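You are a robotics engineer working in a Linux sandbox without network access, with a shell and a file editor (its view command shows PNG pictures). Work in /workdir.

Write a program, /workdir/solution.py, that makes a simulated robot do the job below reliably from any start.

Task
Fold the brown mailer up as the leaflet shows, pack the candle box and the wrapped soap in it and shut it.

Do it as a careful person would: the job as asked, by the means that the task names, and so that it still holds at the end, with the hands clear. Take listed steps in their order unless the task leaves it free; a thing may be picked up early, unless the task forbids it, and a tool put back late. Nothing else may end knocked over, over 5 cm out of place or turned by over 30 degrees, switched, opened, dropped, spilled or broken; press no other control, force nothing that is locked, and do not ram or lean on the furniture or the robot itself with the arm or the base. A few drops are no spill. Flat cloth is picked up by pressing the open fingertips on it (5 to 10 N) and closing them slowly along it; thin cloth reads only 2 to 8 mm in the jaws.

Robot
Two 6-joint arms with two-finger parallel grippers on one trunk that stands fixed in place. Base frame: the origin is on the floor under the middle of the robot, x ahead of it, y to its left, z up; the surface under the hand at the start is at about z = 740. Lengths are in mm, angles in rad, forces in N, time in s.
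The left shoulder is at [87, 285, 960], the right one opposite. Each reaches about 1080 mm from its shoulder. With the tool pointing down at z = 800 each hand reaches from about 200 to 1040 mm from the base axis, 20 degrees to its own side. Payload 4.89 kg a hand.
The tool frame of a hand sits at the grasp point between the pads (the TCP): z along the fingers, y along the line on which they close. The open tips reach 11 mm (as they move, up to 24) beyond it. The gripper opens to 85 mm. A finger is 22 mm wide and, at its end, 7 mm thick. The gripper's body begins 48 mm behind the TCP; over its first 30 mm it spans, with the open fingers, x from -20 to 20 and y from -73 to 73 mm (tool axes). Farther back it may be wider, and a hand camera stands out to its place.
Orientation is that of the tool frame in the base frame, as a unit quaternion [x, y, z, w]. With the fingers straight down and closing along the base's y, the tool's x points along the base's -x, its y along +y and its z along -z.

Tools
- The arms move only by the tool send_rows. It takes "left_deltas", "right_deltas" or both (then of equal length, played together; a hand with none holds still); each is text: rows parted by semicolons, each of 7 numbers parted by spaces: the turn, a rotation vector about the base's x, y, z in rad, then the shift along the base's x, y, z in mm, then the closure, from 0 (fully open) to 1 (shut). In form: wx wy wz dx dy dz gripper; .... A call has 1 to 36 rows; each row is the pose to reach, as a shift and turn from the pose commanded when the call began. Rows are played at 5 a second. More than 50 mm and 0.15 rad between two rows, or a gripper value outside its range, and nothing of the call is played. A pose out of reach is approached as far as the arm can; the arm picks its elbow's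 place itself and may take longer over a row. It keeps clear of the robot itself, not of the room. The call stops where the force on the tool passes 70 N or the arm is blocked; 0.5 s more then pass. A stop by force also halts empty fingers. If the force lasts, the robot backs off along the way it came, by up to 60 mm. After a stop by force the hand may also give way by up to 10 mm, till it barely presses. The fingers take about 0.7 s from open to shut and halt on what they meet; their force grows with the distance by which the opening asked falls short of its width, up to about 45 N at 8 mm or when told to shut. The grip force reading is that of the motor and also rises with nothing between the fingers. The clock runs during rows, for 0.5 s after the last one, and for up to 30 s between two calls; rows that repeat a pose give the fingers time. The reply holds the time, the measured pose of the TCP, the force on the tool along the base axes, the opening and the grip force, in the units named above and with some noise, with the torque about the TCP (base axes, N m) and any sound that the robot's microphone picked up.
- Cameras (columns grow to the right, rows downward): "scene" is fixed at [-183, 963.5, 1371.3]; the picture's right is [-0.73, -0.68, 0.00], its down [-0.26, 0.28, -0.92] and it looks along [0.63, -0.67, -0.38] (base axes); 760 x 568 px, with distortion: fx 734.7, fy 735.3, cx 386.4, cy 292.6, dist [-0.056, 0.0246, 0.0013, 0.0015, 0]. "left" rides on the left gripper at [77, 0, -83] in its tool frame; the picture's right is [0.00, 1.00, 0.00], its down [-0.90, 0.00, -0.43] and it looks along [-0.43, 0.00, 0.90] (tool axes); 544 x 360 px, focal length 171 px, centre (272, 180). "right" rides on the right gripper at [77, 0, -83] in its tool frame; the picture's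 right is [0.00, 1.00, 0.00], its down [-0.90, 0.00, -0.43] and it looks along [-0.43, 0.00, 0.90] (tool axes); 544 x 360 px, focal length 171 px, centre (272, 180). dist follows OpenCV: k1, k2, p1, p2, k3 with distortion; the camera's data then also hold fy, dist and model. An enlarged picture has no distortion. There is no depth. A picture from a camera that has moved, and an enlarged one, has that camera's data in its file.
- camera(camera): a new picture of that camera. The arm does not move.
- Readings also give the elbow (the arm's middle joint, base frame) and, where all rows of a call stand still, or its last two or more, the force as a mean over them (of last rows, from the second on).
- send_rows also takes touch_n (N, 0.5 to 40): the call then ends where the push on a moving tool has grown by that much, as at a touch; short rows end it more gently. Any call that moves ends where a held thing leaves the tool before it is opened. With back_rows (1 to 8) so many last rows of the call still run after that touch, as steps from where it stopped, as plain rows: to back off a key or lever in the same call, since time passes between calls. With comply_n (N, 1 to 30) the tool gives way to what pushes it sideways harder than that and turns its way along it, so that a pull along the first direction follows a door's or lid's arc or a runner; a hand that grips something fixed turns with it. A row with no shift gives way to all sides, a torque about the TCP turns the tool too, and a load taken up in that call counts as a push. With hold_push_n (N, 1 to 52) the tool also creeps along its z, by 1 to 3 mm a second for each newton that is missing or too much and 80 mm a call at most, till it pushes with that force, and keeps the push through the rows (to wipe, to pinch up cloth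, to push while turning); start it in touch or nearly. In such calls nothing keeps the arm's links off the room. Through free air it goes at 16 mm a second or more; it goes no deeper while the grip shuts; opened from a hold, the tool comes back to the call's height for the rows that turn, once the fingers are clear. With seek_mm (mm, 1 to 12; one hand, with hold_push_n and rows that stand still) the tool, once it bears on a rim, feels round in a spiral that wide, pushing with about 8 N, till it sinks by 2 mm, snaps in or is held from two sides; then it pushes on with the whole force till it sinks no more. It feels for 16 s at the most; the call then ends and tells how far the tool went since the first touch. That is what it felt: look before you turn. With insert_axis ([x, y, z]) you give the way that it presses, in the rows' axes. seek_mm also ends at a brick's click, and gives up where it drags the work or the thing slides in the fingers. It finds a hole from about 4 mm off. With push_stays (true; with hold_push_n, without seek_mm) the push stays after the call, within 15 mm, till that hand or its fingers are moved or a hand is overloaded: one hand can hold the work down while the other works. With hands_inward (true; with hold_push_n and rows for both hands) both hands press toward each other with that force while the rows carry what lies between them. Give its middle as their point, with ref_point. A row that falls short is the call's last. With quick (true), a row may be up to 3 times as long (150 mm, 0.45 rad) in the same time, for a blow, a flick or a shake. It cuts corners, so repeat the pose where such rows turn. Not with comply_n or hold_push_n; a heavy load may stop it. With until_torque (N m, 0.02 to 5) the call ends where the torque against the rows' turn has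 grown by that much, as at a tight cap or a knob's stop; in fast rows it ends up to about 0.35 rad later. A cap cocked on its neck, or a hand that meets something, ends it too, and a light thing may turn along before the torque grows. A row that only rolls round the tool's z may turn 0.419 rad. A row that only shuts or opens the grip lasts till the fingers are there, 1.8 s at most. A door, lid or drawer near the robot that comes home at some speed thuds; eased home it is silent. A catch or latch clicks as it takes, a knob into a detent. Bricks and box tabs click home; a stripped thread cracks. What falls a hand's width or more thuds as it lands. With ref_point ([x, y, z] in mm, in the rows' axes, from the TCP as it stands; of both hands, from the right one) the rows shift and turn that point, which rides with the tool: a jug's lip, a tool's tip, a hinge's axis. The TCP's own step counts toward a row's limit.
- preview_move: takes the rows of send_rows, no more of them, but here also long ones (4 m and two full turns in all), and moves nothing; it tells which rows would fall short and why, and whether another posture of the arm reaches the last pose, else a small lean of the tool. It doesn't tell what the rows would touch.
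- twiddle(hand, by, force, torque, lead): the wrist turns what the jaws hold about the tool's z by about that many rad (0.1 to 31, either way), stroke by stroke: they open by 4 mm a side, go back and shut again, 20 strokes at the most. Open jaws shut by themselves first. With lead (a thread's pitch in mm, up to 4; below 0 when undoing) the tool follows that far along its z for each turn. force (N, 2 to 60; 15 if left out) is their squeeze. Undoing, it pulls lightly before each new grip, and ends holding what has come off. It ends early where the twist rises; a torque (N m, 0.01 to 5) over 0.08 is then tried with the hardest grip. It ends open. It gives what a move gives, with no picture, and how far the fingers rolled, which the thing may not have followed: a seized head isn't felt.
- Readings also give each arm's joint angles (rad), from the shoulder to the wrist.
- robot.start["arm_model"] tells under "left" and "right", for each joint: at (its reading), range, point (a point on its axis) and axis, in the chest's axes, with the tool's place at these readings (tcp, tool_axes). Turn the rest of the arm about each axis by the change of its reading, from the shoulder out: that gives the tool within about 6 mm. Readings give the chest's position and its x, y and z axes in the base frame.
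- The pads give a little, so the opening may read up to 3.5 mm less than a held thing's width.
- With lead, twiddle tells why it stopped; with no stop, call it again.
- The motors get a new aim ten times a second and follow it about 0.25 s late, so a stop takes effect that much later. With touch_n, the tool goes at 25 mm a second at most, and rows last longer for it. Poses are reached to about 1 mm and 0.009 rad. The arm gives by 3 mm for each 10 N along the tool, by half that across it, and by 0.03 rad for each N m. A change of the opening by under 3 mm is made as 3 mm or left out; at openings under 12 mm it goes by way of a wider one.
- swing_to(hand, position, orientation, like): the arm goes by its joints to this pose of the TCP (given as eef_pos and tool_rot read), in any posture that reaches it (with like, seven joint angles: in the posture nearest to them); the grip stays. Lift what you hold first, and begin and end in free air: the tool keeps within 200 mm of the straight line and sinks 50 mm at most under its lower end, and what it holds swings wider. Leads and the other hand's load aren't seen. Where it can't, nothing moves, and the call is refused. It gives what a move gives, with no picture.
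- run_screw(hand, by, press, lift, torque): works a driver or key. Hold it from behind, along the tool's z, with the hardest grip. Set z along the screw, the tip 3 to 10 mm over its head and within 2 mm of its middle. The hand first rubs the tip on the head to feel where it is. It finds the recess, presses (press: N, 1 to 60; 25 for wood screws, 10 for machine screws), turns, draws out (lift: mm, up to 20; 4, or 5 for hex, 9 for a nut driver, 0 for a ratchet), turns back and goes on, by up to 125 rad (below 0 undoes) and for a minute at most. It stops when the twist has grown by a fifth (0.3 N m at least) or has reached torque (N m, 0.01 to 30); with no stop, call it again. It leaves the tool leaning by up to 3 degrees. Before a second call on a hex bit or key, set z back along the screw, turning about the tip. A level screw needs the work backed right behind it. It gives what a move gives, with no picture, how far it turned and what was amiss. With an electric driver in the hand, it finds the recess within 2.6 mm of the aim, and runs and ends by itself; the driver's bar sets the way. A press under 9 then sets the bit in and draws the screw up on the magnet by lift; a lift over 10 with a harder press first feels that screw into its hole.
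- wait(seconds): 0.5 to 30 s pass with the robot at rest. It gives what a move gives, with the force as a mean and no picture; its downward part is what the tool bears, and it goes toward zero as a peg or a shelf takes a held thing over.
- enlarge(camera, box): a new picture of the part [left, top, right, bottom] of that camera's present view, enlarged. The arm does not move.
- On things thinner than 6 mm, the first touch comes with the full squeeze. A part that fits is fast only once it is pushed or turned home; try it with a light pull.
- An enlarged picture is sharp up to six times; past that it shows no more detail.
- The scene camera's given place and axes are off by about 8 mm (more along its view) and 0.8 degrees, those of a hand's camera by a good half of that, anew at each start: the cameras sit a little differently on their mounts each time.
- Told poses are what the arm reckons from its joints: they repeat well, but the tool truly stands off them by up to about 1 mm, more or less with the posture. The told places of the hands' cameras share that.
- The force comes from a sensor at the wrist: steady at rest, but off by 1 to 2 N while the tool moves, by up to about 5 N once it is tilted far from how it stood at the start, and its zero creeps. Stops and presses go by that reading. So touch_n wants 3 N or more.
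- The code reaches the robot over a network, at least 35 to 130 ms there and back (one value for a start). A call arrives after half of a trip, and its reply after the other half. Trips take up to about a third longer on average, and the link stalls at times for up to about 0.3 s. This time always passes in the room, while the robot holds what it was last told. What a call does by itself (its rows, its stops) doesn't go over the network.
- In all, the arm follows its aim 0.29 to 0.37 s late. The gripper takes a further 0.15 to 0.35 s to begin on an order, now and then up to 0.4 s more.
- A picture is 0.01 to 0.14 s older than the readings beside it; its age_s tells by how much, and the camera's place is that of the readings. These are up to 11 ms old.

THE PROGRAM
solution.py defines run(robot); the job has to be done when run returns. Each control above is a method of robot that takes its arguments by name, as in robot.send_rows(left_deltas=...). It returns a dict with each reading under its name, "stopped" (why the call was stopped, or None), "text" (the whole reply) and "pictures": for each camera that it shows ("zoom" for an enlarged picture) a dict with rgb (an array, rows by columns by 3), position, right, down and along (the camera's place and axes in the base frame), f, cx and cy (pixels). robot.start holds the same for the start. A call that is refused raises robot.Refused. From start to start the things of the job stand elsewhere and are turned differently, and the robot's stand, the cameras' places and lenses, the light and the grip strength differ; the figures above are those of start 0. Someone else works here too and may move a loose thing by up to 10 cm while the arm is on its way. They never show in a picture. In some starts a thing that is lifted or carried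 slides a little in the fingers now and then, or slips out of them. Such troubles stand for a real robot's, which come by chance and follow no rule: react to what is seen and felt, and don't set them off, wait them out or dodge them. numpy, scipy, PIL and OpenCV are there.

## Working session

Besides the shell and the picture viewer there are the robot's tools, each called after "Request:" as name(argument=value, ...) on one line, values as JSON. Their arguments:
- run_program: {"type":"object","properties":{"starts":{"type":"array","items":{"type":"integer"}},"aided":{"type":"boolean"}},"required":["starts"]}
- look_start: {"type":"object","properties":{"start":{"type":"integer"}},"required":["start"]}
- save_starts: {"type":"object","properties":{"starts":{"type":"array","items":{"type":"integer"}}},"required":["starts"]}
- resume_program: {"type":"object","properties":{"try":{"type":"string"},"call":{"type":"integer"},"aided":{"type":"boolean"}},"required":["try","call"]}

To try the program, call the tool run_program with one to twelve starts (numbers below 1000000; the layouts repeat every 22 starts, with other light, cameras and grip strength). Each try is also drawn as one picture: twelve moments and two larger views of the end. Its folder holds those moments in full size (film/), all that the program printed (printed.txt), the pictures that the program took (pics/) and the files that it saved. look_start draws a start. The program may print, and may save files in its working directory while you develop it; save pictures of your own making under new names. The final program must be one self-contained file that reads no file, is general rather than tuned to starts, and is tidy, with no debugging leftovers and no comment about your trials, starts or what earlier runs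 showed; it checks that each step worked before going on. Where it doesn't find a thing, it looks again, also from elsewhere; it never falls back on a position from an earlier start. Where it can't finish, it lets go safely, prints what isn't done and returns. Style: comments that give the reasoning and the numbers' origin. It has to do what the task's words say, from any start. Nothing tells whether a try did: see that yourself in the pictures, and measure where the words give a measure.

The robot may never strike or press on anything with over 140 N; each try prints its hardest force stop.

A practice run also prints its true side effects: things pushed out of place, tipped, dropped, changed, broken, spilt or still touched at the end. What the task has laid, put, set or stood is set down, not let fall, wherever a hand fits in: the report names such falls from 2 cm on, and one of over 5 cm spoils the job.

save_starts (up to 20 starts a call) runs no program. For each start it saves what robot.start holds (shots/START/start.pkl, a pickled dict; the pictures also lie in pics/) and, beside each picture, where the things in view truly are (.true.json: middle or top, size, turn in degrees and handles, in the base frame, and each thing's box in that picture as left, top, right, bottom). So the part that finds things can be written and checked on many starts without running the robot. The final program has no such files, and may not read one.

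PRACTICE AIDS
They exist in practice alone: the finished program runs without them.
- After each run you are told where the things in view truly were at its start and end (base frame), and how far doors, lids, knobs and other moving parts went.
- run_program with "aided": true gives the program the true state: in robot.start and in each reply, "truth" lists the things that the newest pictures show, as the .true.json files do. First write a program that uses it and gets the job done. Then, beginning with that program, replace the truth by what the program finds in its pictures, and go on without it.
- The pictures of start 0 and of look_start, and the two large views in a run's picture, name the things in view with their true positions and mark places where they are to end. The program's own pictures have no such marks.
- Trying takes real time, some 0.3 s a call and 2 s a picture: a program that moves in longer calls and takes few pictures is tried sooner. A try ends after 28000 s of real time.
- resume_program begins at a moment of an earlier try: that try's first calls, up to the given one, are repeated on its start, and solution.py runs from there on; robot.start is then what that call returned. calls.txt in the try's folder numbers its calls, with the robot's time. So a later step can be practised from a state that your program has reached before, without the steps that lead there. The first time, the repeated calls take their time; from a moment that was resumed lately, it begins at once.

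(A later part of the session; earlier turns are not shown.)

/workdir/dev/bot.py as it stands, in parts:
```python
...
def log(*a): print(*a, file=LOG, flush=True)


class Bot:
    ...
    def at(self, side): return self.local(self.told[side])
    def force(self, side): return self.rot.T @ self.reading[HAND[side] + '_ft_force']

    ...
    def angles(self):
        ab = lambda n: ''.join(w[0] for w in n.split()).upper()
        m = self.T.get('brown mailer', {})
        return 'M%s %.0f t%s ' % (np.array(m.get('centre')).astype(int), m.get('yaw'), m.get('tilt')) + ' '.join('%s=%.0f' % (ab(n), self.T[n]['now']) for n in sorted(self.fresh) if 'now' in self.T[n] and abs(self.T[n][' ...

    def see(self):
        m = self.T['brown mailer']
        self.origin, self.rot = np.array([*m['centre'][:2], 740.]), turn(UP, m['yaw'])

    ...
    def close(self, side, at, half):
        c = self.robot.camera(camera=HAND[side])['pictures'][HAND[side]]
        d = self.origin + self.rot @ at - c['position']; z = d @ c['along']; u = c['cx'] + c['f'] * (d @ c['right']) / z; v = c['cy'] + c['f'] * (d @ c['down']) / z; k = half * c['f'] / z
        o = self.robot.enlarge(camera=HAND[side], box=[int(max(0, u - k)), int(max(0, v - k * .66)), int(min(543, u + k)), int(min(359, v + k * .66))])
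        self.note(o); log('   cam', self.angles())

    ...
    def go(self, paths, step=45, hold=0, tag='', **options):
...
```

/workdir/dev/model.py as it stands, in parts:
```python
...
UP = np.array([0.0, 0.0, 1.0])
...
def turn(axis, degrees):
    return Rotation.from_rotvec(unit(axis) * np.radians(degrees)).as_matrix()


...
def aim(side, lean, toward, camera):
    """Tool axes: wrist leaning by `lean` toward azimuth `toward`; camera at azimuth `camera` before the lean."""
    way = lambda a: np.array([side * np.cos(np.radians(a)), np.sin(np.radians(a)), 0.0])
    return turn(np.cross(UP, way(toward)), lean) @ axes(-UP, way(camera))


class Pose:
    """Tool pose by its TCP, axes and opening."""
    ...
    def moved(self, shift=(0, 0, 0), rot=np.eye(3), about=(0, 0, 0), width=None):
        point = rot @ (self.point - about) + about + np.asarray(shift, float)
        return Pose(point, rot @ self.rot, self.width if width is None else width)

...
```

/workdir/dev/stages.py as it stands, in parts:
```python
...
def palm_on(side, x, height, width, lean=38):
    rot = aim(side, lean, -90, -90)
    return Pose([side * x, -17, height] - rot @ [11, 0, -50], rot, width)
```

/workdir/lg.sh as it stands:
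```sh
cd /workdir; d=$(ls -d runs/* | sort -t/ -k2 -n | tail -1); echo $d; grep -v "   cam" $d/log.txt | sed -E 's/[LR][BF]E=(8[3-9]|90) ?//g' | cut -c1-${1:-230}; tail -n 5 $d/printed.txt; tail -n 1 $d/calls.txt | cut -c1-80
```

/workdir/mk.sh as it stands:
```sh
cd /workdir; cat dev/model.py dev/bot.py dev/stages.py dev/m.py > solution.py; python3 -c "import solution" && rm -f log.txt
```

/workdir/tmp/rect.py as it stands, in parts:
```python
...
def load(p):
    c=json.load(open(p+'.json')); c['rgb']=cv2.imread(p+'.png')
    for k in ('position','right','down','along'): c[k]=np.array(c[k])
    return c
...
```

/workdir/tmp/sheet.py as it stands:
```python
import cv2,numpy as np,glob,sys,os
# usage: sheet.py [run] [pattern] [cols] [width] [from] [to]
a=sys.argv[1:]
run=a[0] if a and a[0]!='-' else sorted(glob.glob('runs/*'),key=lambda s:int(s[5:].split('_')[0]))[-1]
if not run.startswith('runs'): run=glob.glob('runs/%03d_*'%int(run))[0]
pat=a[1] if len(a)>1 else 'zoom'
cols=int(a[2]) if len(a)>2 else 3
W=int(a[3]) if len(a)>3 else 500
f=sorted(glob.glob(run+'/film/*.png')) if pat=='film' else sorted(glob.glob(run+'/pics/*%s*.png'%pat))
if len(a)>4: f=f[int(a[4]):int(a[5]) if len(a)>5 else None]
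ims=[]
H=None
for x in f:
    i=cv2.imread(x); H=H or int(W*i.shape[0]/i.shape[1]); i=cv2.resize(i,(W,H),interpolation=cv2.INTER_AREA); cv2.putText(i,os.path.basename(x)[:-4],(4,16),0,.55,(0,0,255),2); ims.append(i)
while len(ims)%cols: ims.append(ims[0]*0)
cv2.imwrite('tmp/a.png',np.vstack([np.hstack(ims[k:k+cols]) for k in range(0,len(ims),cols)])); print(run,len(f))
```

```bash
cd /workdir; for r in 030 031 034 035 036; do echo == $r; cat runs/${r}_start2/log.txt | sed -E 's/[LR][BF]E=(8[3-9]|90) ?//g; s/LLW=-2//' | cut -c1-200 | tail -14; done; cat dev/kin.py; python3 - <<'E'
import json
d=json.load(open('/workdir/shots/2/pics/000_scene.true.json')) if 0 else None
import glob
f=glob.glob('/workdir/shots/2/**/*.true.json',recursive=True); print(f)
d=json.load(open(f[0])); 
for t in (d if isinstance(d,list) else d.get('things',d))[:4]: print(t)
E
```

```text
== 030
squeeze   281 r[105.  -8.  20.] F[1. 1. 0.] T[-10.   1.   1.] w9 g18 (18)  M[563   3 742] -89 t0 FW=91 RIW=111 ROW=90 RWT=69
down      284 r[105.  -8.  20.] F[ 2. -2. 14.] T[-22.  -4.   3.] w9 g17 (20)  M[563   3 741] -89 t0 FW=91 RIW=111 ROW=90 RWT=69
down      286 r[105.  -8.  18.] F[ 3. -5. 25.] T[-17. -11.   4.] w9 g18 (19)  M[563   3 741] -89 t0 FW=91 RIW=111 ROW=90 RWT=69
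down      288 r[105.  -7.  14.] F[ 3. -2. 25.] T[39.  3.  2.] w9 g45 (19)  M[564   3 741] -89 t0 FW=91 RIW=110 ROW=90 RWT=70
   cam M[564   3 741] -89 t0 FW=91 RIW=110 ROW=90 RWT=70
up        290 r[105.  -8.  14.] F[0. 0. 0.] T[11. -0. -5.] w9 g46 (20)  M[563   3 742] -89 t0 FW=91 RIW=111 ROW=90 RWT=69
open      293 r[105.  -9.  16.] F[0. 1. 1.] T[-7. 10.  2.] w40 g0 (18)  M[563   3 742] -89 t0 FW=91 RIW=94 ROW=89 RWT=68
   cam M[563   3 742] -89 t0 FW=91 RIW=94 ROW=89 RWT=68
off       295 r[104.  -7. 105.] F[ 0. -0. -0.] T[-1.  8.  0.] w40 g0 (21)  M[563   3 742] -89 t0 L=-5 RIW=66 ROW=51 RWT=48
== 031
look      286 l[-61.  -7. 102.] F[-2. -0. -2.] T[ -5. -46.  -3.] w41 g0 (1)  M[564   3 742] -89 t0 BW=91 FW=91 RIW=111 ROW=90 RWT=69
   cam M[564   3 742] -89 t0 BW=91 FW=91 RIW=111 ROW=90 RWT=69
   pic M[564   3 742] -89 t0 BW=91 FW=91 RIW=111 ROW=90 RWT=69
open      288 r[105.  -8.  19.] F[-0.  0.  0.] T[-2. -6.  2.] w15 g1 (-2)  M[564   0 741] -89 t0 BW=91 FW=83 RIW=104 ROW=90 RWT=69
   cam M[564   0 741] -89 t0 BW=91 FW=83 RIW=104 ROW=90 RWT=69
open      291 r[105.  -8.  20.] F[0. 0. 0.] T[-3.  5.  2.] w22 g1 (-2)  M[564  -3 742] -89 t0 BW=83 FW=83 RIW=96 ROW=89 RWT=68
   cam M[564  -3 741] -89 t0 BW=83 FW=83 RIW=96 ROW=89 RWT=68
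== 034
down      291 r[ 46. -60.  38.] F[1. 1. 4.] T[  4.  59. -10.] w3 g41 (-3)  M[564  -1 742] -89 t0 BW=77 FW=90 LFE=82 LOW=4 LWT=2 RIW=64 ROW=47 RWT=40
50        294 l[-151.   -8.  114.] F[-3. -0. -3.] T[ -3. -45.  -2.] w85 g0 (7)  M[565  -2 742] -89 t0 FW=90 LIW=9 LOW=40 LWT=10 RIW=64 ROW=47 RWT=40
crease    301 l[-50.  -7.  82.] F[-3.  0.  4.] T[ 0.  5. -2.] w76 g2 (7)  M[565  -2 741] -89 t0 BW=76 FW=90 LBE=95 LFE=91 LIW=10 LOW=90 LWT=51 RIW=64 ROW=47 RWT=40
back      305 l[-160.   -7.  103.] F[-2. -1. -2.] T[  8. -37.   4.] w75 g0 (7)  M[564  -1 742] -89 t0 FW=90 LOW=47 LWT=24 RIW=64 ROW=47 RWT=40
roll 24   314 l[-93.  -7.  50.] F[-1. -0.  2.] T[  3. -17.   1.] w48 g0 (7)  M[564  -2 741] -89 t0 FW=90 LBE=95 LIW=64 LOW=90 LWT=52 RIW=64 ROW=47 RWT=40
roll 70   316 l[-95.  -6.  29.] F[10. -2. 22.] T[  4. -64.   1.] w35 g8 (6)  M[564  -2 741] -89 t0 FW=90 LIW=106 LOW=89 LWT=43 RIW=64 ROW=47 RWT=40
lean      318 l[-94.  29.  23.] F[ 13. -10.   7.] T[ -0. -25.  -5.] w35 g7 (3)  M[569   1 741] -90 t0 BW=78 FW=88 LIW=111 LOW=89 LWT=42 RIW=64 ROW=47 RWT=40
squeeze   321 l[-102.   30.   17.] F[ 5. -9.  2.] T[ -8.  27. -11.] w10 g19 (3)  M[569  -1 741] -90 t0 FW=88 LIW=123 LOW=90 LWT=56 RIW=64 ROW=47 RWT=40
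push      324 l[-103.   32.   11.] F[  1. -10.  49.] T[-11.  38.  -6.] w10 g16 (4)  M[569  -1 742] -90 t0 FW=88 LIW=114 LOW=90 LWT=66 RIW=64 ROW=47 RWT=40
up        325 l[-103.   32.   10.] F[ 6. -5.  7.] T[45. 28. -4.] w10 g17 (6)  M[569  -1 741] -90 t0 FW=88 LIW=111 LOW=90 LWT=69 RIW=64 ROW=47 RWT=40
open      328 l[-103.   30.   14.] F[ 2. -3.  2.] T[ 9. 21. 13.] w41 g0 (4)  M[568  -2 741] -90 t0 FW=89 LIW=104 LOW=90 LWT=60 RIW=64 ROW=47 RWT=40
seat      334 l[-106.   -4.   66.] F[ -0. -11.  40.] T[ 2. -3.  0.] w0 g36 (5)  M[564  -1 741] -89 t0 FW=90 LIW=79 LOW=58 LWT=37 RIW=64 ROW=47 RWT=40
done      343 r[290. -29. 210.] F[0. 0. 0.] T[-3.  2.  1.] w85 g0 | l[-290.  -30.  210.] F[-0. -0. -1.] T[  3. -11.  -2.] w85 g0  M[564  -1 741] -89 t0 LIW=70 LOW=51 LWT=36 RIW=64 ROW=47 RWT=40
   pic M[564  -1 741] -89 t0 LIW=70 LOW=51 LWT=36 RIW=64 ROW=47 RWT=40
== 035
lean      255 r[100.  37.  20.] F[-1. -0.  1.] T[-3.  1.  2.] w34 g0 (21)  M[564   2 741] -89 t0 BW=91 RIW=92 ROW=89 RWT=70
squeeze   258 r[105.  37.  18.] F[-1.  1.  4.] T[-3. -9.  2.] w10 g10 (20)  M[564   2 741] -89 t0 BW=91 RIW=111 ROW=90 RWT=69
push      261 r[105.  37.  17.] F[ 3. -1. 50.] T[-107.  -14.    2.] w10 g9 (19)  M[564   2 741] -89 t0 BW=91 RIW=110 ROW=90 RWT=70
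up        263 r[105.  37.  17.] F[-0. -1.  8.] T[-55.  -4.   4.] w10 g9 (20)  M[564   2 741] -89 t0 BW=91 RIW=110 ROW=90 RWT=70
open      266 r[105.  36.  19.] F[0. 1. 4.] T[-14.  -3.   3.] w40 g1 (21)  M[564   2 741] -89 t0 BW=91 RIW=96 ROW=90 RWT=68
seat      272 r[104.  -4.  67.] F[  3. -10.  43.] T[-34.  -3.   2.] w0 g36 (18)  M[563   1 741] -89 t0 RIW=56 ROW=89 RWT=73
done      281 r[290. -30. 210.] F[-0.  0.  0.] T[-2. -1.  1.] w85 g0 | l[-290.  -30.  210.] F[-1. -0. -0.] T[  3. -12.  -1.] w85 g0  M[562   1 741] -89 t0 LFE=82 RIW=59 ROW=51 RWT=42
   pic M[562   1 741] -89 t0 LFE=82 RIW=59 ROW=51 RWT=42
== 036
wait      264 r[105.  37.  17.] F[ 4. -1. 49.] T[-113.  -12.    3.] w10 g10 (20)  M[564   2 741] -89 t0 BW=91 RIW=110 ROW=90 RWT=70
open      267 r[105.  36.  17.] F[-1.  2.  1.] T[-6. -1.  2.] w16 g0 (21)  M[564   2 741] -89 t0 BW=91 RIW=108 ROW=90 RWT=68
wait      270 r[105.  36.  17.] F[-1. -1.  2.] T[-7.  0.  3.] w16 g1 (21)  M[564   2 741] -89 t0 BW=91 RIW=108 ROW=90 RWT=68
hard      273 r[105.  36.  17.] F[-0. -0.  3.] T[-68. -12.  11.] w9 g45 (21)  M[564   2 742] -89 t0 BW=91 RIW=112 ROW=90 RWT=68
wait      276 r[105.  36.  17.] F[ 1. -1.  2.] T[42. -3. 24.] w9 g46 (21)  M[564   2 742] -89 t0 BW=91 RIW=112 ROW=90 RWT=68
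open      278 r[105.  37.  17.] F[1. 2. 3.] T[-20.   6.   9.] w16 g0 (20)  M[564   2 741] -89 t0 BW=91 RIW=109 ROW=90 RWT=67
"""Offline models: arm kinematics, gripper point cloud, mailer panels."""
import numpy as np, pickle, cv2
from scipy.spatial.transform import Rotation as R
AM=pickle.load(open('/workdir/shots/0/start.pkl','rb'))['arm_model']; J=[0,1,3,4,5,6]; CH=np.array([0,0,960.])
def rot(a,t):
    K=np.array([[0,-a[2],a[1]],[a[2],0,-a[0]],[-a[1],a[0],0]]); return np.eye(3)+np.sin(t)*K+(1-np.cos(t))*K@K
class Arm:
    def __init__(s,h):
        m=AM[h]; s.q0=np.array(m['at'])[J]; s.P=np.array(m['point'])[J]+CH; s.A=np.array(m['axis'])[J]; s.A/=np.linalg.norm(s.A,axis=1)[:,None]
        s.tcp=np.array(m['tcp'])+CH; s.Rt=R.from_matrix(np.array(m['tool_axes']).T).as_matrix(); s.rng=np.array(m['range'])[J]; s.q=s.q0.copy()
    def fk(s,q):
        Rm=np.eye(3); t=np.zeros(3); P=[]; A=[]
        for i in range(6):
            P.append(Rm@s.P[i]+t); A.append(Rm@s.A[i]); r=rot(s.A[i],q[i]-s.q0[i]); t=t+Rm@(s.P[i]-r@s.P[i]); Rm=Rm@r
        return Rm@s.tcp+t,Rm@s.Rt,np.array(P),np.array(A)
    def ik(s,p,Rm,q=None,n=40):
        q=(s.q if q is None else q).copy()
        for _ in range(n):
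            t,r,P,A=s.fk(q); e=np.r_[(p-t)/300,R.from_matrix(Rm@r.T).as_rotvec()]
            if np.abs(e).max()<3e-4: break
            Jm=np.r_[np.cross(A,t-P).T/300,A.T]; dq=np.linalg.solve(Jm.T@Jm+1e-4*np.eye(6),Jm.T@e); dq*=min(1,.3/np.abs(dq).max())
            q=np.clip(q+dq,s.rng[:,0],s.rng[:,1])
        s.q=q; return q,np.linalg.norm(e)*300
    def caps(s,q):
        t,r,P,A=s.fk(q); z=r[:,2]; wc=t-242*z; u=A[1]*np.sign(A[1]@(P[1]-P[0])); w2=P[4]
        return [(P[1],P[2]+u*((P[1]-P[2])@u),58),(P[2],P[3],42),(P[3]-u*45,w2,42),(w2-(wc-w2)*.5,wc,42),(wc-z*50,t-100*z,42)]
def segd(a,b,c,d):
    A=a+np.linspace(0,1,14)[:,None]*(b-a); v=d-c; k=np.clip((A-c)@v/(v@v),0,1); return np.linalg.norm(A-c-k[:,None]*v,axis=1).min()
def box(c,h,n=5.):
    g=[np.linspace(-x,x,max(2,int(np.ceil(2*x/n))+1)) for x in h]; P=np.stack(np.meshgrid(*g,indexing='ij'),-1).reshape(-1,3)
    return P[(np.abs(np.abs(P)-h)<1e-6).any(1)]+c
def link(a,b,hx,ht):
    a,b=np.array(a),np.array(b); L=np.linalg.norm(b-a); u=(b-a)/L; P=box([0,0,0],np.array([hx,ht,L/2+ht*.7]),6)
    return np.c_[P[:,0],(a+b)/2+P[:,2:3]*u+P[:,1:2]*np.array([u[1],-u[0]])]
def cyl(r,z0,z1):
    a,z=np.meshgrid(np.linspace(0,2*np.pi,30),np.arange(z0,z1+1,7.)); return np.c_[r*np.cos(a).ravel(),r*np.sin(a).ravel(),z.ravel()]
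_G={}
def gripper(w):
    w=round(w)
    if w not in _G:
        dz=np.sqrt(57.5**2-(w/2-5.5)**2)-44; an=0.8*(1-w/85); T=138.4
        D=np.array([30.6,54.9-T]); E=D+rot([0,0,1],an)[:2,:2]@[31.5,-3.8]; F=np.array([w/2+25.7,98.4-T+dz]); S=np.array([w/2+7.7,104.9-T+dz])
        pad=np.r_[box([0,w/2+3.5,11+dz-18.75],np.array([11,3.5,18.75]),3.5),box([0,w/2+10,4+dz-17],np.array([7.5,3.2,17]),4)]
        lk=np.r_[link(D,E,10,6),link(E,F,12,5.5),link([13.2,60.9-T],S,19.5,5),link(F,S,13,6)]
        m=np.array([1,-1,1]); ca=rot([0,1,0],-0.444)
        body=np.r_[lk,lk*m,box([0,0,-63],np.array([18,28,15]),6),cyl(38,-200,-80),box([0,0,-16],np.array([17,17,17]),6)@ca.T+[77,0,-83],box([60,0,-112],np.array([22,7,8]),7),box([-50,0,-112],np.array([12,21,22]),7)]
        _G[w]=dict(padp=pad,padm=pad*m,body=body)
    return _G[w]
def sdf_poly(Q,poly):
    a=poly; b=np.roll(poly,-1,0); v=b-a; d=Q[:,None]-a; k=np.clip((d*v).sum(2)/(v*v).sum(1),0,1); dist=np.linalg.norm(d-k[...,None]*v,axis=2).min(1)
    c=((a[:,1]>Q[:,1:2])!=(b[:,1]>Q[:,1:2]))&(Q[:,:1]<v[:,0]*(Q[:,1:2]-a[:,1])/(v[:,1]+1e-12)+a[:,0]); return np.where(c.sum(1)%2,-dist,dist)
def panel_dist(P,Rm,t,poly):
    Q=(P-t)@Rm; lo,hi=poly.min(0),poly.max(0)
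    rough=np.linalg.norm(np.c_[np.maximum(0,np.maximum(lo-Q[:,:2],Q[:,:2]-hi)),np.maximum(0,np.abs(Q[:,2])-1.5)],axis=1)
    Q=Q[rough<rough.min()+25]; a=sdf_poly(Q[:,:2],poly); b=np.abs(Q[:,2])-1.5
    return (np.hypot(np.maximum(a,0),np.maximum(b,0))+np.minimum(np.maximum(a,b),0)).min()
if __name__=='__main__':
    for h,q,p in (('left',[0.29,0.881,0.77,2.066,1.688,0.265],[899.5,60.2,1020.1]),('right',[-0.251,-0.091,1.922,1.831,1.571,-0.251],[519.9,-400,1040.3])):
        a=Arm(h); print(a.fk(np.array(q))[0],p, a.caps(np.array(q)))
['/workdir/shots/2/pics/000_scene.true.json', '/workdir/shots/2/pics/000_right.true.json', '/workdir/shots/2/pics/000_left.true.json']
{'name': 'brown mailer', 'centre': [634.0, -88.0, 741.0], 'size': [216.0, 123.0, 3.0], 'yaw': -100.0, 'tilt': 0, 'foot_top_z': [740.0, 743.0], 'box': [308, 299, 401, 347]}
{'name': 'candle box', 'centre': [610.0, 306.0, 749.0], 'size': [150.0, 48.0, 18.0], 'yaw': 125.0, 'tilt': 0, 'foot_top_z': [740.0, 758.0], 'box': [337, 401, 458, 485]}
{'name': 'brown mailer inside', 'top': [638.0, -89.0, 743.0], 'size': [172.0, 96.0], 'yaw': -100.0}
{'name': 'wrapped soap', 'centre': [623.0, -494.0, 750.0], 'size': [85.0, 52.0, 21.0], 'yaw': 11.0, 'tilt': 0, 'foot_top_z': [740.0, 761.0], 'box': [336, 248, 377, 264]}
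```

```bash
cd /workdir; sed -i "s/'%s=%.0f' % (ab(n), self.T\[n\]\['now'\])/'%s=%g' % (ab(n), self.T[n]['now'])/" dev/bot.py
cat > dev/m.py <<'E'


def run(robot):
    bot = Bot(robot); bot.origin, bot.rot = np.array([564., 2, 740]), turn(UP, -89)
    side = 1
    bot.go({side: [palm_on(side, 100, 72, 33)]}, step=6, tag='lean')
    bot.go({side: [palm_on(side, 105, 72, 24)]}, step=2, hold=3, tag='narrow')
    for h in (66, 62, 57):
        bot.go({side: [palm_on(side, 105, h, 24)]}, step=2, hold=1, tag='press')
    for a in (2, 4, 6, 7, 8, 9, 10, 11, 12, 13, 14, 16):
        bot.go({side: [palm_on(side, 105, 57, 24).moved(rot=turn((0, -side, 0), a), about=(side * 105, -17, 57))]}, step=1, hold=1, tag='swing%d' % a)
    log(bot.T['right wall top'])
    bot.go({side: [palm_on(side, 105, 72, 24)]}, step=2, hold=3, tag='up')
E
sh mk.sh
```

```text
(no output)
```

Request:
resume_program(try="034_start2", call=96, aided=true)

```text
start 2: the program ran to its end; ended at 277 s after 18 calls; force stops 0; side effects: farm mailer right inner is still touched; farm mailer left front ear is still touched; farm mailer lid is still touched; farm mailer left dust is still touched; farm mailer left back ear is still touched; picture: runs/037_start2/film.png
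truly, at the start (base frame, mm): brown mailer middle [634.0, -88.0, 741.0], turned -100.0 degrees; candle box middle [610.0, 306.0, 749.0], turned 125.0 degrees; brown mailer inside top [638.0, -89.0, 743.0], turned -100.0 degrees; wrapped soap middle [623.0, -494.0, 750.0], turned 11.0 degrees; brown mailer left front ear middle [567.0, 59.0, 741.0], turned to -0.0 degrees (shut 90.0, open 0.0); brown mailer right inner wall middle [597.0, -294.0, 741.0], turned to 0.0 degrees (shut 90.0, open 0.0); brown mailer right wall top middle [603.0, -260.0, 741.0], turned to 0.0 degrees (shut 90.0, open 0.0); brown mailer right front ear middle [520.0, -202.0, 741.0], turned to -0.0 degrees (shut 90.0, open 0.0); brown mailer right outer wall middle [609.0, -226.0, 741.0], turned to 0.0 degrees (shut 90.0, open 0.0); brown mailer left wall top middle [665.0, 84.0, 741.0], turned to 0.0 degrees (shut 90.0, open 0.0); brown mailer left outer wall middle [658.0, 50.0, 741.0], turned to 0.0 degrees (shut 90.0, open 0.0); brown mailer left inner wall middle [671.0, 118.0, 741.0], turned to 0.0 degrees (shut 90.0, open 0.0); brown mailer front wall middle [542.0, -72.0, 741.0], turned to 0.0 degrees (shut 90.0, open 0.0); brown mailer right back ear middle [701.0, -234.0, 741.0], turned to 0.0 degrees (shut 90.0, open 0.0); brown mailer left back ear middle [747.0, 26.0, 741.0], turned to 0.0 degrees (shut 90.0, open 0.0); brown mailer back wall middle [726.0, -104.0, 741.0], turned to -0.0 degrees (shut 90.0, open 0.0)
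truly, at the end (base frame, mm): brown mailer middle [564.0, 2.0, 742.0], turned -89.0 degrees; candle box middle [611.0, 306.0, 749.0], turned 126.0 degrees; brown mailer inside top [568.0, 2.0, 743.0], turned -89.0 degrees; wrapped soap middle [623.0, -494.0, 750.0], turned 11.0 degrees; brown mailer right outer wall middle [566.0, -107.0, 773.0], turned to 89.5 degrees (shut 90.0, open 0.0); brown mailer right inner wall middle [566.0, -96.0, 777.0], turned to 104.7 degrees (shut 90.0, open 0.0); brown mailer right wall top middle [566.0, -104.0, 806.0], turned to 67.0 degrees (shut 90.0, open 0.0); brown mailer left back ear middle [595.0, 110.0, 771.0], turned to 85.2 degrees (shut 90.0, open 0.0); brown mailer left front ear middle [528.0, 109.0, 771.0], turned to 83.9 degrees (shut 90.0, open 0.0); brown mailer right front ear middle [533.0, -104.0, 771.0], turned to 89.5 degrees (shut 90.0, open 0.0); brown mailer left outer wall middle [561.0, 142.0, 742.0], turned to 0.0 degrees (shut 90.0, open 0.0); brown mailer left lid wing middle [625.0, 123.0, 865.0], turned to -1.0 degrees (shut 90.0, open 0.0); brown mailer left wall top middle [560.0, 176.0, 742.0], turned to -0.3 degrees (shut 90.0, open 0.0); brown mailer right lid wing middle [631.0, -117.0, 865.0], turned to -1.5 degrees (shut 90.0, open 0.0); brown mailer back wall middle [625.0, 3.0, 773.0], turned to 91.3 degrees (shut 90.0, open 0.0); brown mailer left inner wall middle [559.0, 211.0, 742.0], turned to 0.2 degrees (shut 90.0, open 0.0)
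truly, parts that move: brown mailer left front ear turns from 90 (shut) to 0 (open) degrees: -0 at the start, -0 to 84 on the way, 83.9 at the end; brown mailer right inner wall turns from 90 (shut) to 0 (open) degrees: 0 at the start, 0 to 110.3 on the way, 104.7 at the end; brown mailer right wall top turns from 90 (shut) to 0 (open) degrees: 0 at the start, 0 to 73.2 on the way, 67 at the end; brown mailer right front ear turns from 90 (shut) to 0 (open) degrees: -0 at the start, -0 to 89.6 on the way, 89.5 at the end; brown mailer right outer wall turns from 90 (shut) to 0 (open) degrees: 0 at the start, 0 to 90 on the way, 89.5 at the end; brown mailer left wall top turns from 90 (shut) to 0 (open) degrees: 0 at the start, -0.3 to 0 on the way, -0.3 at the end; brown mailer left outer wall turns from 90 (shut) to 0 (open) degrees: 0 at the start, 0 to 0 on the way, 0 at the end; brown mailer left inner wall turns from 90 (shut) to 0 (open) degrees: 0 at the start, 0 to 0.2 on the way, 0.2 at the end
```

```bash
cd /workdir; sh lg.sh
```

```text
runs/037_start2
lean      254 r[101.  36.  21.] F[-1. -1.  1.] T[0. 0. 1.] w34 g1 (20)  M[564   2 741] -89 t0 BW=91.3 .1 .8 .5 .5 RIW=92.7 ROW=88.9 RWT=69.2
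narrow    256 r[105.  37.  20.] F[-2.  2. -0.] T[-2. -3. -2.] w24 g1 (21)  M[564   2 741] -89 t0 BW=91.3 .2 .9 .5 .5 RIW=102 ROW=89.4 RWT=69.4
press     258 r[105.  37.  18.] F[-0.  1. 10.] T[-38.   4.   2.] w24 g0 (21)  M[564   2 741] -89 t0 BW=91.3 .2 .9 .5 .5 RIW=100.1 ROW=89.4 RWT=72.3
press     259 r[105.  36.  17.] F[ 1.  1. 18.] T[-70.  10.   7.] w24 g1 (20)  M[564   2 741] -89 t0 BW=91.3 .3 .9 .5 .5 RIW=99.6 ROW=89.4 RWT=72.7
press     260 r[105.  36.  16.] F[ 1. -2. 27.] T[-94.  11.   8.] w24 g1 (20)  M[564   2 741] -89 t0 BW=91.3 .3 .5 .5 RIW=98.9 ROW=89.3 RWT=73.2
swing2    262 r[106.  37.  17.] F[-1. -2. 28.] T[-94.  42.  27.] w24 g3 (20)  M[564   2 741] -89 t0 BW=91.3 .3 .5 .5 RIW=99.3 ROW=89.4 RWT=73.2
swing4    263 r[106.  37.  17.] F[-1. -1. 28.] T[-89.  72.  50.] w25 g6 (20)  M[564   2 741] -89 t0 BW=91.3 .3 .5 .5 RIW=100.1 ROW=89.4 RWT=72.8
swing6    264 r[107.  37.  17.] F[-3. -2. 27.] T[-83.  90.  61.] w26 g8 (20)  M[564   2 741] -89 t0 BW=91.3 .3 .5 .5 RIW=101.4 ROW=89.5 RWT=72.1
swing7    265 r[108.  37.  18.] F[-5. -1. 26.] T[-89.  99.  62.] w26 g10 (20)  M[564   2 741] -89 t0 BW=91.3 .3 .6 .6 RIW=102.4 ROW=89.5 RWT=71.6
swing8    266 r[108.  37.  18.] F[-5. -2. 26.] T[-64. 105.  72.] w26 g10 (20)  M[564   2 741] -89 t0 BW=91.3 .3 .6 .6 RIW=103.6 ROW=89.6 RWT=71
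swing9    268 r[109.  37.  18.] F[-5. -2. 26.] T[-61. 105.  71.] w26 g10 (20)  M[564   2 741] -89 t0 BW=91.3 .3 .6 .6 RIW=104.7 ROW=89.7 RWT=70.5
swing10   269 r[110.  36.  18.] F[-9. -1. 29.] T[-73.  95.  57.] w26 g9 (20)  M[564   2 741] -89 t0 BW=91.3 .3 .9 .6 .6 RIW=106.6 ROW=89.8 RWT=69.7
swing11   270 r[111.  37.  18.] F[-8. -1. 26.] T[-57.  63.  35.] w25 g7 (20)  M[564   2 741] -89 t0 BW=91.3 .3 .9 .6 .6 RIW=108.6 ROW=89.9 RWT=69.6
swing12   271 r[111.  37.  18.] F[-6. -0. 28.] T[-88.  71.  40.] w25 g7 (20)  M[564   2 741] -89 t0 BW=91.3 .3 .9 .6 .6 RIW=109.2 ROW=89.9 RWT=69.4
swing13   272 r[112.  37.  18.] F[-9. -1. 26.] T[-70.  59.  22.] w25 g6 (20)  M[564   2 741] -89 t0 BW=91.3 .2 .9 .6 .6 RIW=110.3 ROW=90 RWT=69.7
swing14   273 r[113.  37.  18.] F[-9. -1. 27.] T[-84.  79.  38.] w26 g9 (20)  M[564   2 741] -89 t0 BW=91.3 .2 .9 .6 .6 RIW=110.3 ROW=90 RWT=69.7
swing16   274 r[113.  37.  19.] F[-12.   0.  27.] T[-86. 122.  66.] w26 g12 (20)  M[564   2 741] -89 t0 BW=91.3 .2 .9 .6 .6 RIW=110.3 ROW=90 RWT=69.8
{'name': 'brown mailer right wall top', 'centre': [566.0, -103.0, 806.0], 'moves': 'turns', 'axis': [-1.0, -0.02, 0.0], 'pivot': [566.0, -107.0, 805.0], 'now': 69.8, 'shut_open': [90.0, 0.0]}
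up        277 r[105.  36.  20.] F[-1.  0. -1.] T[-4.  6.  4.] w24 g0 (21)  M[564   2 742] -89 t0 BW=91.3 .2 .9 .5 .5 RIW=104.7 ROW=89.5 RWT=67
114 277.4 s send_rows
```

```bash
cd /workdir; ls runs/031_start2/pics | head -20; ls runs/003*/pics runs/004*/pics runs/002*/pics runs/001*/pics 2>/dev/null | grep -v json | head -60; cat tmp/rect.py
```

```text
151_left.json
151_left.png
152_zoom.json
152_zoom.png
153_scene.json
153_scene.png
154_zoom.json
154_zoom.png
156_left.json
156_left.png
157_zoom.json
157_zoom.png
159_left.json
159_left.png
160_zoom.json
160_zoom.png
runs/003_start1/pics:
000_left.png
000_right.png
000_scene.png
001_zoom.png
002_zoom.png
003_zoom.png
004_zoom.png
005_zoom.png
006_zoom.png
007_zoom.png
008_left.png

runs/004_start1/pics:
000_left.png
000_right.png
000_scene.png
003_left.png
004_zoom.png
005_zoom.png
006_zoom.png
007_zoom.png
008_zoom.png
011_left.png
012_zoom.png
013_scene.png
import cv2, numpy as np, json
def load(p):
    c=json.load(open(p+'.json')); c['rgb']=cv2.imread(p+'.png')
    for k in ('position','right','down','along'): c[k]=np.array(c[k])
    return c
def proj(c,P):
    d=P-c['position']; z=d@c['along']; x=d@c['right']/z; y=d@c['down']/z
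    if 'dist' in c:
        k1,k2,p1,p2,k3=c['dist']; r2=x*x+y*y; f=1+k1*r2+k2*r2*r2+k3*r2**3
        x,y=x*f+2*p1*x*y+p2*(r2+2*x*x), y*f+p1*(r2+2*y*y)+2*p2*x*y
    return np.stack([c['cx']+c['f']*x,c['cy']+c.get('fy',c['f'])*y],-1)
def rect(c,ctr,yaw,z,s=2.5,xr=(-260,260),yr=(-150,320)):
    a=np.radians(yaw); u=np.array([np.cos(a),np.sin(a),0]); v=np.array([-np.sin(a),np.cos(a),0])
    X,Y=np.meshgrid(np.arange(xr[0],xr[1],1/s),np.arange(yr[1],yr[0],-1/s))
    P=np.array([ctr[0],ctr[1],z])+X[...,None]*u+Y[...,None]*v
    q=proj(c,P).astype(np.float32)-0.5
    return cv2.remap(c['rgb'],q[...,0],q[...,1],cv2.INTER_CUBIC)
if __name__=='__main__':
    out=None
    for n in ('004','005','006','007','008'):
        im=rect(load('runs/004_start1/pics/%s_zoom'%n),(719,64),-27,743)
        if out is None: out=im
        else:
            m=cv2.erode((im.max(2)>0).astype(np.uint8),np.ones((9,9)))>0; out[m]=im[m]
    for x in range(-250,251,50): cv2.line(out,(int((x+260)*2.5),0),(int((x+260)*2.5),2000),(255,255,255),1); cv2.putText(out,str(x),(int((x+260)*2.5),12),0,.4,(0,0,255))
    for y in range(-150,321,50): cv2.line(out,(0,int((320-y)*2.5)),(2000,int((320-y)*2.5)),(255,255,255),1); cv2.putText(out,str(y),(0,int((320-y)*2.5)),0,.4,(0,0,255))
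    cv2.imwrite('tmp/a.png',out)
```

```bash
cd /workdir; python3 tmp/sheet.py 31 zoom 2 700
```

```text
runs/031_start2 4
```

View /workdir/tmp/a.png

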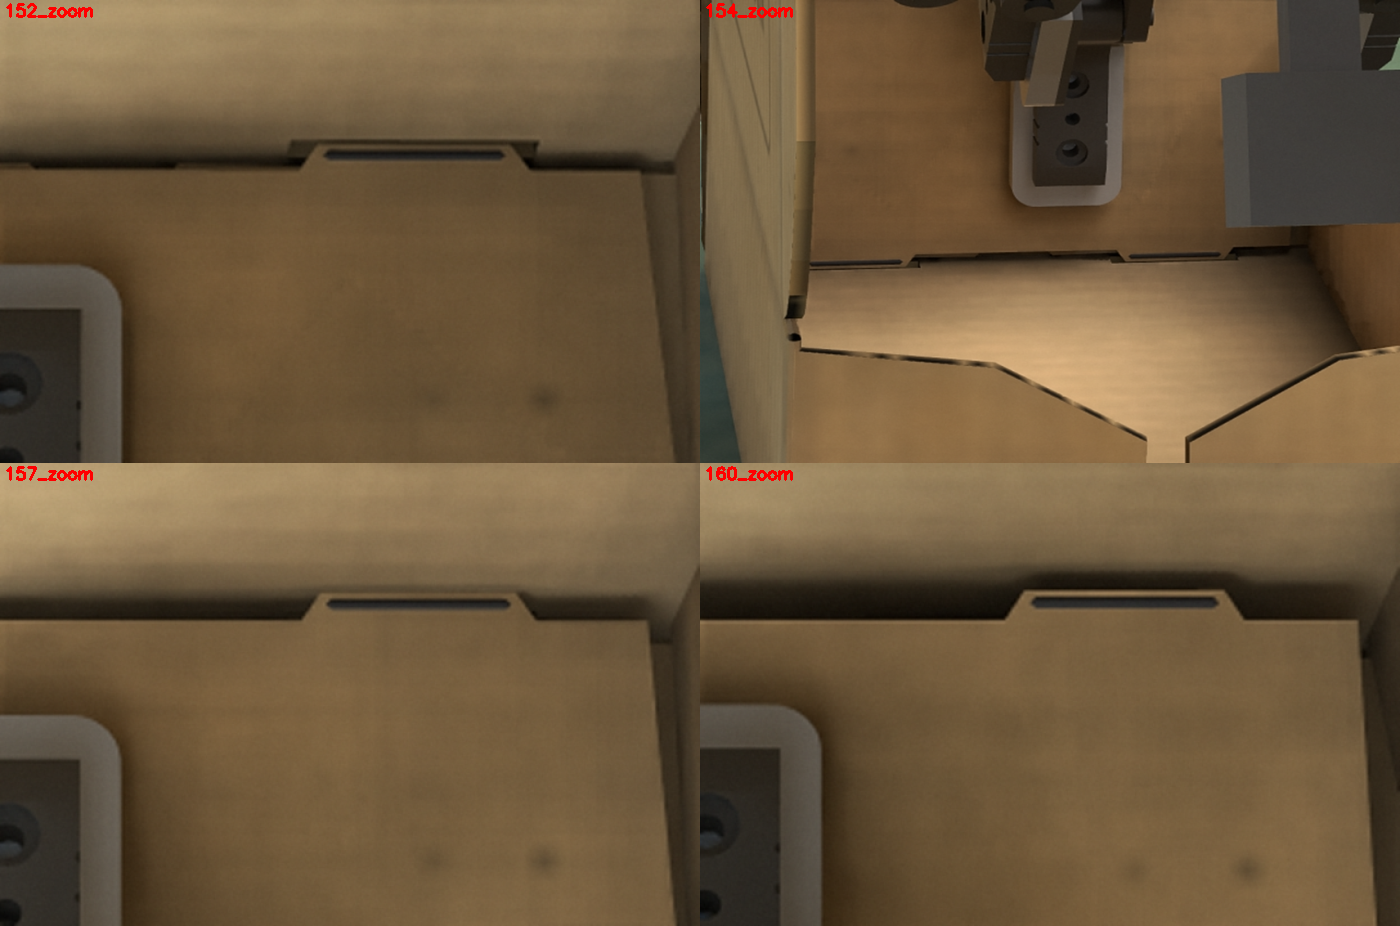

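```bash
cd /workdir; cat > dev/m.py <<'E'


def run(robot):
    bot = Bot(robot); bot.see()
    side = 1
    rot = turn((1, 0, 0), 0) @ aim(side, 25.5, 90, -90)
    for lean in (0,):
        # camera straight above the slot
        for r in (aim(side, 25.5, 90, -90), aim(side, 25.5, -90, -90)):
            look = r @ [-0.43, 0, 0.9]
            log(look * 100)
            if look[2] < -0.99: rot = r
    for x, y in ((102, -32), (238, -32)):
        p = np.array([x, y, 150]) - rot @ [77, 0, -83]
        bot.go({side: [Pose(p, rot, 85)]}, hold=2, tag='look')
        bot.close(side, (x, y, 3), 35)
E
sh mk.sh; python3 - <<'E'
import sys; sys.path.insert(0,'/workdir/dev')
from model import *
for t in (90,-90):
    r=aim(1,25.5,t,-90); print(r@[-0.43,0,0.9], -(r@[77,0,-83]))
E
```

```text
[-5.26199082e-17  6.51685143e-04 -9.97446528e-01] [-7.36216961e-15  3.37666459e+01 -1.08063933e+02]
[-4.74900675e-17  7.75571659e-01 -6.27206984e-01] [-6.44357024e-15  1.05231488e+02 -4.17652241e+01]
```

Request:
run_program(starts=[2], aided=true)

```text
start 2: the program ran to its end; ended at 5 s after 6 calls; force stops 0; side effects: none; picture: runs/038_start2/film.png
truly, at the start (base frame, mm): brown mailer middle [634.0, -88.0, 741.0], turned -100.0 degrees; candle box middle [610.0, 306.0, 749.0], turned 125.0 degrees; brown mailer inside top [638.0, -89.0, 743.0], turned -100.0 degrees; wrapped soap middle [623.0, -494.0, 750.0], turned 11.0 degrees; brown mailer left front ear middle [567.0, 59.0, 741.0], turned to -0.0 degrees (shut 90.0, open 0.0); brown mailer right inner wall middle [597.0, -294.0, 741.0], turned to 0.0 degrees (shut 90.0, open 0.0); brown mailer right wall top middle [603.0, -260.0, 741.0], turned to 0.0 degrees (shut 90.0, open 0.0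); brown mailer right front ear middle [520.0, -202.0, 741.0], turned to -0.0 degrees (shut 90.0, open 0.0); brown mailer right outer wall middle [609.0, -226.0, 741.0], turned to 0.0 degrees (shut 90.0, open 0.0); brown mailer left wall top middle [665.0, 84.0, 741.0], turned to 0.0 degrees (shut 90.0, open 0.0); brown mailer left outer wall middle [658.0, 50.0, 741.0], turned to 0.0 degrees (shut 90.0, open 0.0); brown mailer left inner wall middle [671.0, 118.0, 741.0], turned to 0.0 degrees (shut 90.0, open 0.0); brown mailer front wall middle [542.0, -72.0, 741.0], turned to 0.0 degrees (shut 90.0, open 0.0); brown mailer right back ear middle [701.0, -234.0, 741.0], turned to 0.0 degrees (shut 90.0, open 0.0); brown mailer left back ear middle [747.0, 26.0, 741.0], turned to 0.0 degrees (shut 90.0, open 0.0); brown mailer back wall middle [726.0, -104.0, 741.0], turned to -0.0 degrees (shut 90.0, open 0.0)
truly, at the end (base frame, mm): brown mailer middle [634.0, -88.0, 741.0], turned -100.0 degrees; candle box middle [610.0, 306.0, 749.0], turned 125.0 degrees; brown mailer inside top [638.0, -89.0, 743.0], turned -100.0 degrees; wrapped soap middle [623.0, -494.0, 750.0], turned 11.0 degrees; brown mailer right inner wall middle [597.0, -294.0, 741.0], turned to 0.0 degrees (shut 90.0, open 0.0); brown mailer right wall top middle [603.0, -260.0, 741.0], turned to 0.0 degrees (shut 90.0, open 0.0); brown mailer right outer wall middle [609.0, -226.0, 741.0], turned to 0.0 degrees (shut 90.0, open 0.0); brown mailer right back ear middle [701.0, -234.0, 741.0], turned to 0.0 degrees (shut 90.0, open 0.0); brown mailer right front ear middle [520.0, -202.0, 741.0], turned to -0.0 degrees (shut 90.0, open 0.0); brown mailer right lid wing middle [795.0, -239.0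, 741.0], turned to 0.0 degrees (shut 90.0, open 0.0); brown mailer back wall middle [726.0, -104.0, 741.0], turned to -0.0 degrees (shut 90.0, open 0.0); brown mailer front wall middle [542.0, -72.0, 741.0], turned to 0.0 degrees (shut 90.0, open 0.0); brown mailer left front ear middle [567.0, 59.0, 741.0], turned to -0.0 degrees (shut 90.0, open 0.0); brown mailer left wall top middle [665.0, 84.0, 741.0], turned to 0.0 degrees (shut 90.0, open 0.0); brown mailer left outer wall middle [658.0, 50.0, 741.0], turned to 0.0 degrees (shut 90.0, open 0.0); brown mailer lid middle [815.0, -120.0, 741.0], turned to -0.0 degrees (shut 90.0, open 0.0)
truly, parts that move: brown mailer left front ear turns from 90 (shut) to 0 (open) degrees: -0 at the start, -0 to -0 on the way, -0 at the end; brown mailer right inner wall turns from 90 (shut) to 0 (open) degrees: 0 at the start, 0 to 0 on the way, 0 at the end; brown mailer right wall top turns from 90 (shut) to 0 (open) degrees: 0 at the start, 0 to 0 on the way, 0 at the end; brown mailer right front ear turns from 90 (shut) to 0 (open) degrees: -0 at the start, -0 to -0 on the way, -0 at the end; brown mailer right outer wall turns from 90 (shut) to 0 (open) degrees: 0 at the start, 0 to 0 on the way, 0 at the end; brown mailer left wall top turns from 90 (shut) to 0 (open) degrees: 0 at the start, 0 to 0 on the way, 0 at the end; brown mailer left outer wall turns from 90 (shut) to 0 (open) degrees: 0 at the start, 0 to 0 on the way, 0 at the end; brown mailer left inner wall turns from 90 (shut) to 0 (open) degrees: 0 at the start, 0 to 0 on the way, 0 at the end
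```

```bash
cd /workdir; sh lg.sh; python3 tmp/sheet.py - zoom 2 750
```

```text
runs/038_start2
[  -0.    0. -100.]
[ -0.  78. -63.]
look      2 r[102.  -3.  32.] F[ 0. -0.  0.] T[ 2.  0. -1.] w85 g0 (0)  M[634 -88 741] -100 t0 
look      4 r[238.  -3.  32.] F[-0.  0.  0.] T[-6. -6.  2.] w85 g0 (0)  M[634 -88 741] -100 t0 
6 4.6 s enlarge
runs/038_start2 2
```

View /workdir/tmp/a.png

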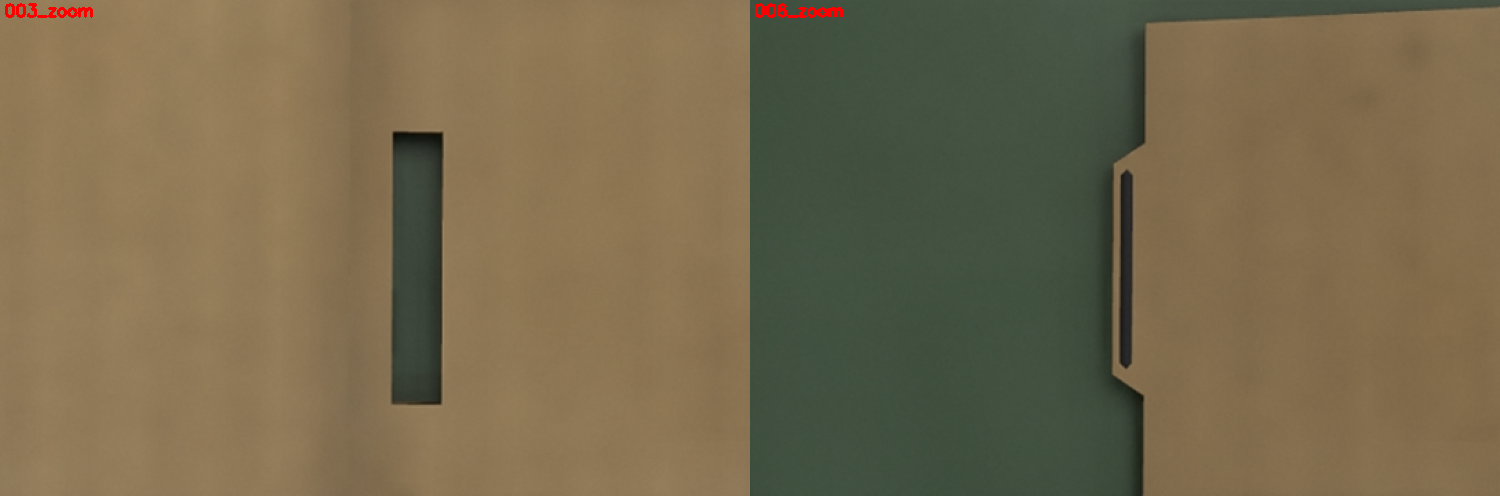

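```bash
cd /workdir; sed -i 's/\[LR\]\[BF\]E=(8\[3-9\]|90) ?/[LR][BF]E=(8[3-9]|90)(\\.[0-9])? ?/' lg.sh; cat lg.sh
cat > dev/m.py <<'E'


def run(robot):
    bot = Bot(robot); bot.origin, bot.rot = np.array([564., 2, 740]), turn(UP, -89)
    side = 1
    bot.go({side: [palm_on(side, 100, 72, 33)]}, step=6, tag='lean')
    bot.go({side: [palm_on(side, 104.9, 71, w) for w in (13, 7.5)]}, step=1.5, hold=4, tag='squeeze')
    for h in (64, 56, 50, 47, 45, 43, 41, 39):
        o = bot.go({side: [palm_on(side, 104.9, h, 7.5)]}, step=2, hold=1, tag='press')
        if o['stopped'] or bot.force(side)[2] > 64: break
    bot.go({side: [bot.at(side)]}, hold=10, tag='wait')
    bot.go({side: [palm_on(side, 105, 70, 7.5)]}, step=4, hold=3, tag='up')
    bot.go({side: [palm_on(side, 105, 70, 40)]}, step=4, hold=3, tag='open')
E
sh mk.sh
```

```text
cd /workdir; d=$(ls -d runs/* | sort -t/ -k2 -n | tail -1); echo $d; grep -v "   cam" $d/log.txt | sed -E 's/[LR][BF]E=(8[3-9]|90)(\.[0-9])? ?//g' | cut -c1-${1:-230}; tail -n 5 $d/printed.txt; tail -n 1 $d/calls.txt | cut -c1-80
```

Request:
resume_program(try="034_start2", call=96, aided=true)

```text
start 2: the program ran to its end; ended at 275 s after 12 calls; force stops 0; side effects: farm mailer left front ear is still touched; farm mailer lid is still touched; farm mailer left back ear is still touched; picture: runs/039_start2/film.png
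truly, at the start (base frame, mm): brown mailer middle [634.0, -88.0, 741.0], turned -100.0 degrees; candle box middle [610.0, 306.0, 749.0], turned 125.0 degrees; brown mailer inside top [638.0, -89.0, 743.0], turned -100.0 degrees; wrapped soap middle [623.0, -494.0, 750.0], turned 11.0 degrees; brown mailer left front ear middle [567.0, 59.0, 741.0], turned to -0.0 degrees (shut 90.0, open 0.0); brown mailer right inner wall middle [597.0, -294.0, 741.0], turned to 0.0 degrees (shut 90.0, open 0.0); brown mailer right wall top middle [603.0, -260.0, 741.0], turned to 0.0 degrees (shut 90.0, open 0.0); brown mailer right front ear middle [520.0, -202.0, 741.0], turned to -0.0 degrees (shut 90.0, open 0.0); brown mailer right outer wall middle [609.0, -226.0, 741.0], turned to 0.0 degrees (shut 90.0, open 0.0); brown mailer left wall top middle [665.0, 84.0, 741.0], turned to 0.0 degrees (shut 90.0, open 0.0); brown mailer left outer wall middle [658.0, 50.0, 741.0], turned to 0.0 degrees (shut 90.0, open 0.0); brown mailer left inner wall middle [671.0, 118.0, 741.0], turned to 0.0 degrees (shut 90.0, open 0.0); brown mailer front wall middle [542.0, -72.0, 741.0], turned to 0.0 degrees (shut 90.0, open 0.0); brown mailer right back ear middle [701.0, -234.0, 741.0], turned to 0.0 degrees (shut 90.0, open 0.0); brown mailer left back ear middle [747.0, 26.0, 741.0], turned to 0.0 degrees (shut 90.0, open 0.0); brown mailer back wall middle [726.0, -104.0, 741.0], turned to -0.0 degrees (shut 90.0, open 0.0)
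truly, at the end (base frame, mm): brown mailer middle [564.0, 2.0, 741.0], turned -89.0 degrees; candle box middle [611.0, 306.0, 749.0], turned 126.0 degrees; brown mailer inside top [568.0, 2.0, 743.0], turned -89.0 degrees; wrapped soap middle [623.0, -494.0, 750.0], turned 11.0 degrees; brown mailer right outer wall middle [566.0, -107.0, 773.0], turned to 89.6 degrees (shut 90.0, open 0.0); brown mailer right inner wall middle [566.0, -100.0, 773.0], turned to 85.6 degrees (shut 90.0, open 0.0); brown mailer right wall top middle [566.0, -104.0, 804.0], turned to 93.7 degrees (shut 90.0, open 0.0); brown mailer left back ear middle [595.0, 110.0, 771.0], turned to 85.1 degrees (shut 90.0, open 0.0); brown mailer left front ear middle [528.0, 109.0, 771.0], turned to 83.8 degrees (shut 90.0, open 0.0); brown mailer right front ear middle [533.0, -104.0, 771.0], turned to 89.6 degrees (shut 90.0, open 0.0); brown mailer left outer wall middle [561.0, 142.0, 742.0], turned to 0.5 degrees (shut 90.0, open 0.0); brown mailer left lid wing middle [625.0, 124.0, 865.0], turned to -1.1 degrees (shut 90.0, open 0.0); brown mailer left wall top middle [560.0, 176.0, 742.0], turned to -0.3 degrees (shut 90.0, open 0.0); brown mailer right lid wing middle [631.0, -117.0, 865.0], turned to -1.5 degrees (shut 90.0, open 0.0); brown mailer back wall middle [625.0, 3.0, 773.0], turned to 91.2 degrees (shut 90.0, open 0.0); brown mailer left inner wall middle [559.0, 211.0, 742.0], turned to 0.3 degrees (shut 90.0, open 0.0)
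truly, parts that move: brown mailer left front ear turns from 90 (shut) to 0 (open) degrees: -0 at the start, -0 to 84 on the way, 83.8 at the end; brown mailer right inner wall turns from 90 (shut) to 0 (open) degrees: 0 at the start, 0 to 111.2 on the way, 85.6 at the end; brown mailer right wall top turns from 90 (shut) to 0 (open) degrees: 0 at the start, 0 to 94.8 on the way, 93.7 at the end; brown mailer right front ear turns from 90 (shut) to 0 (open) degrees: -0 at the start, -0 to 89.6 on the way, 89.6 at the end; brown mailer right outer wall turns from 90 (shut) to 0 (open) degrees: 0 at the start, 0 to 90 on the way, 89.6 at the end; brown mailer left wall top turns from 90 (shut) to 0 (open) degrees: 0 at the start, -0.3 to 0 on the way, -0.3 at the end; brown mailer left outer wall turns from 90 (shut) to 0 (open) degrees: 0 at the start, 0 to 0.5 on the way, 0.5 at the end; brown mailer left inner wall turns from 90 (shut) to 0 (open) degrees: 0 at the start, 0 to 0.3 on the way, 0.3 at the end
```

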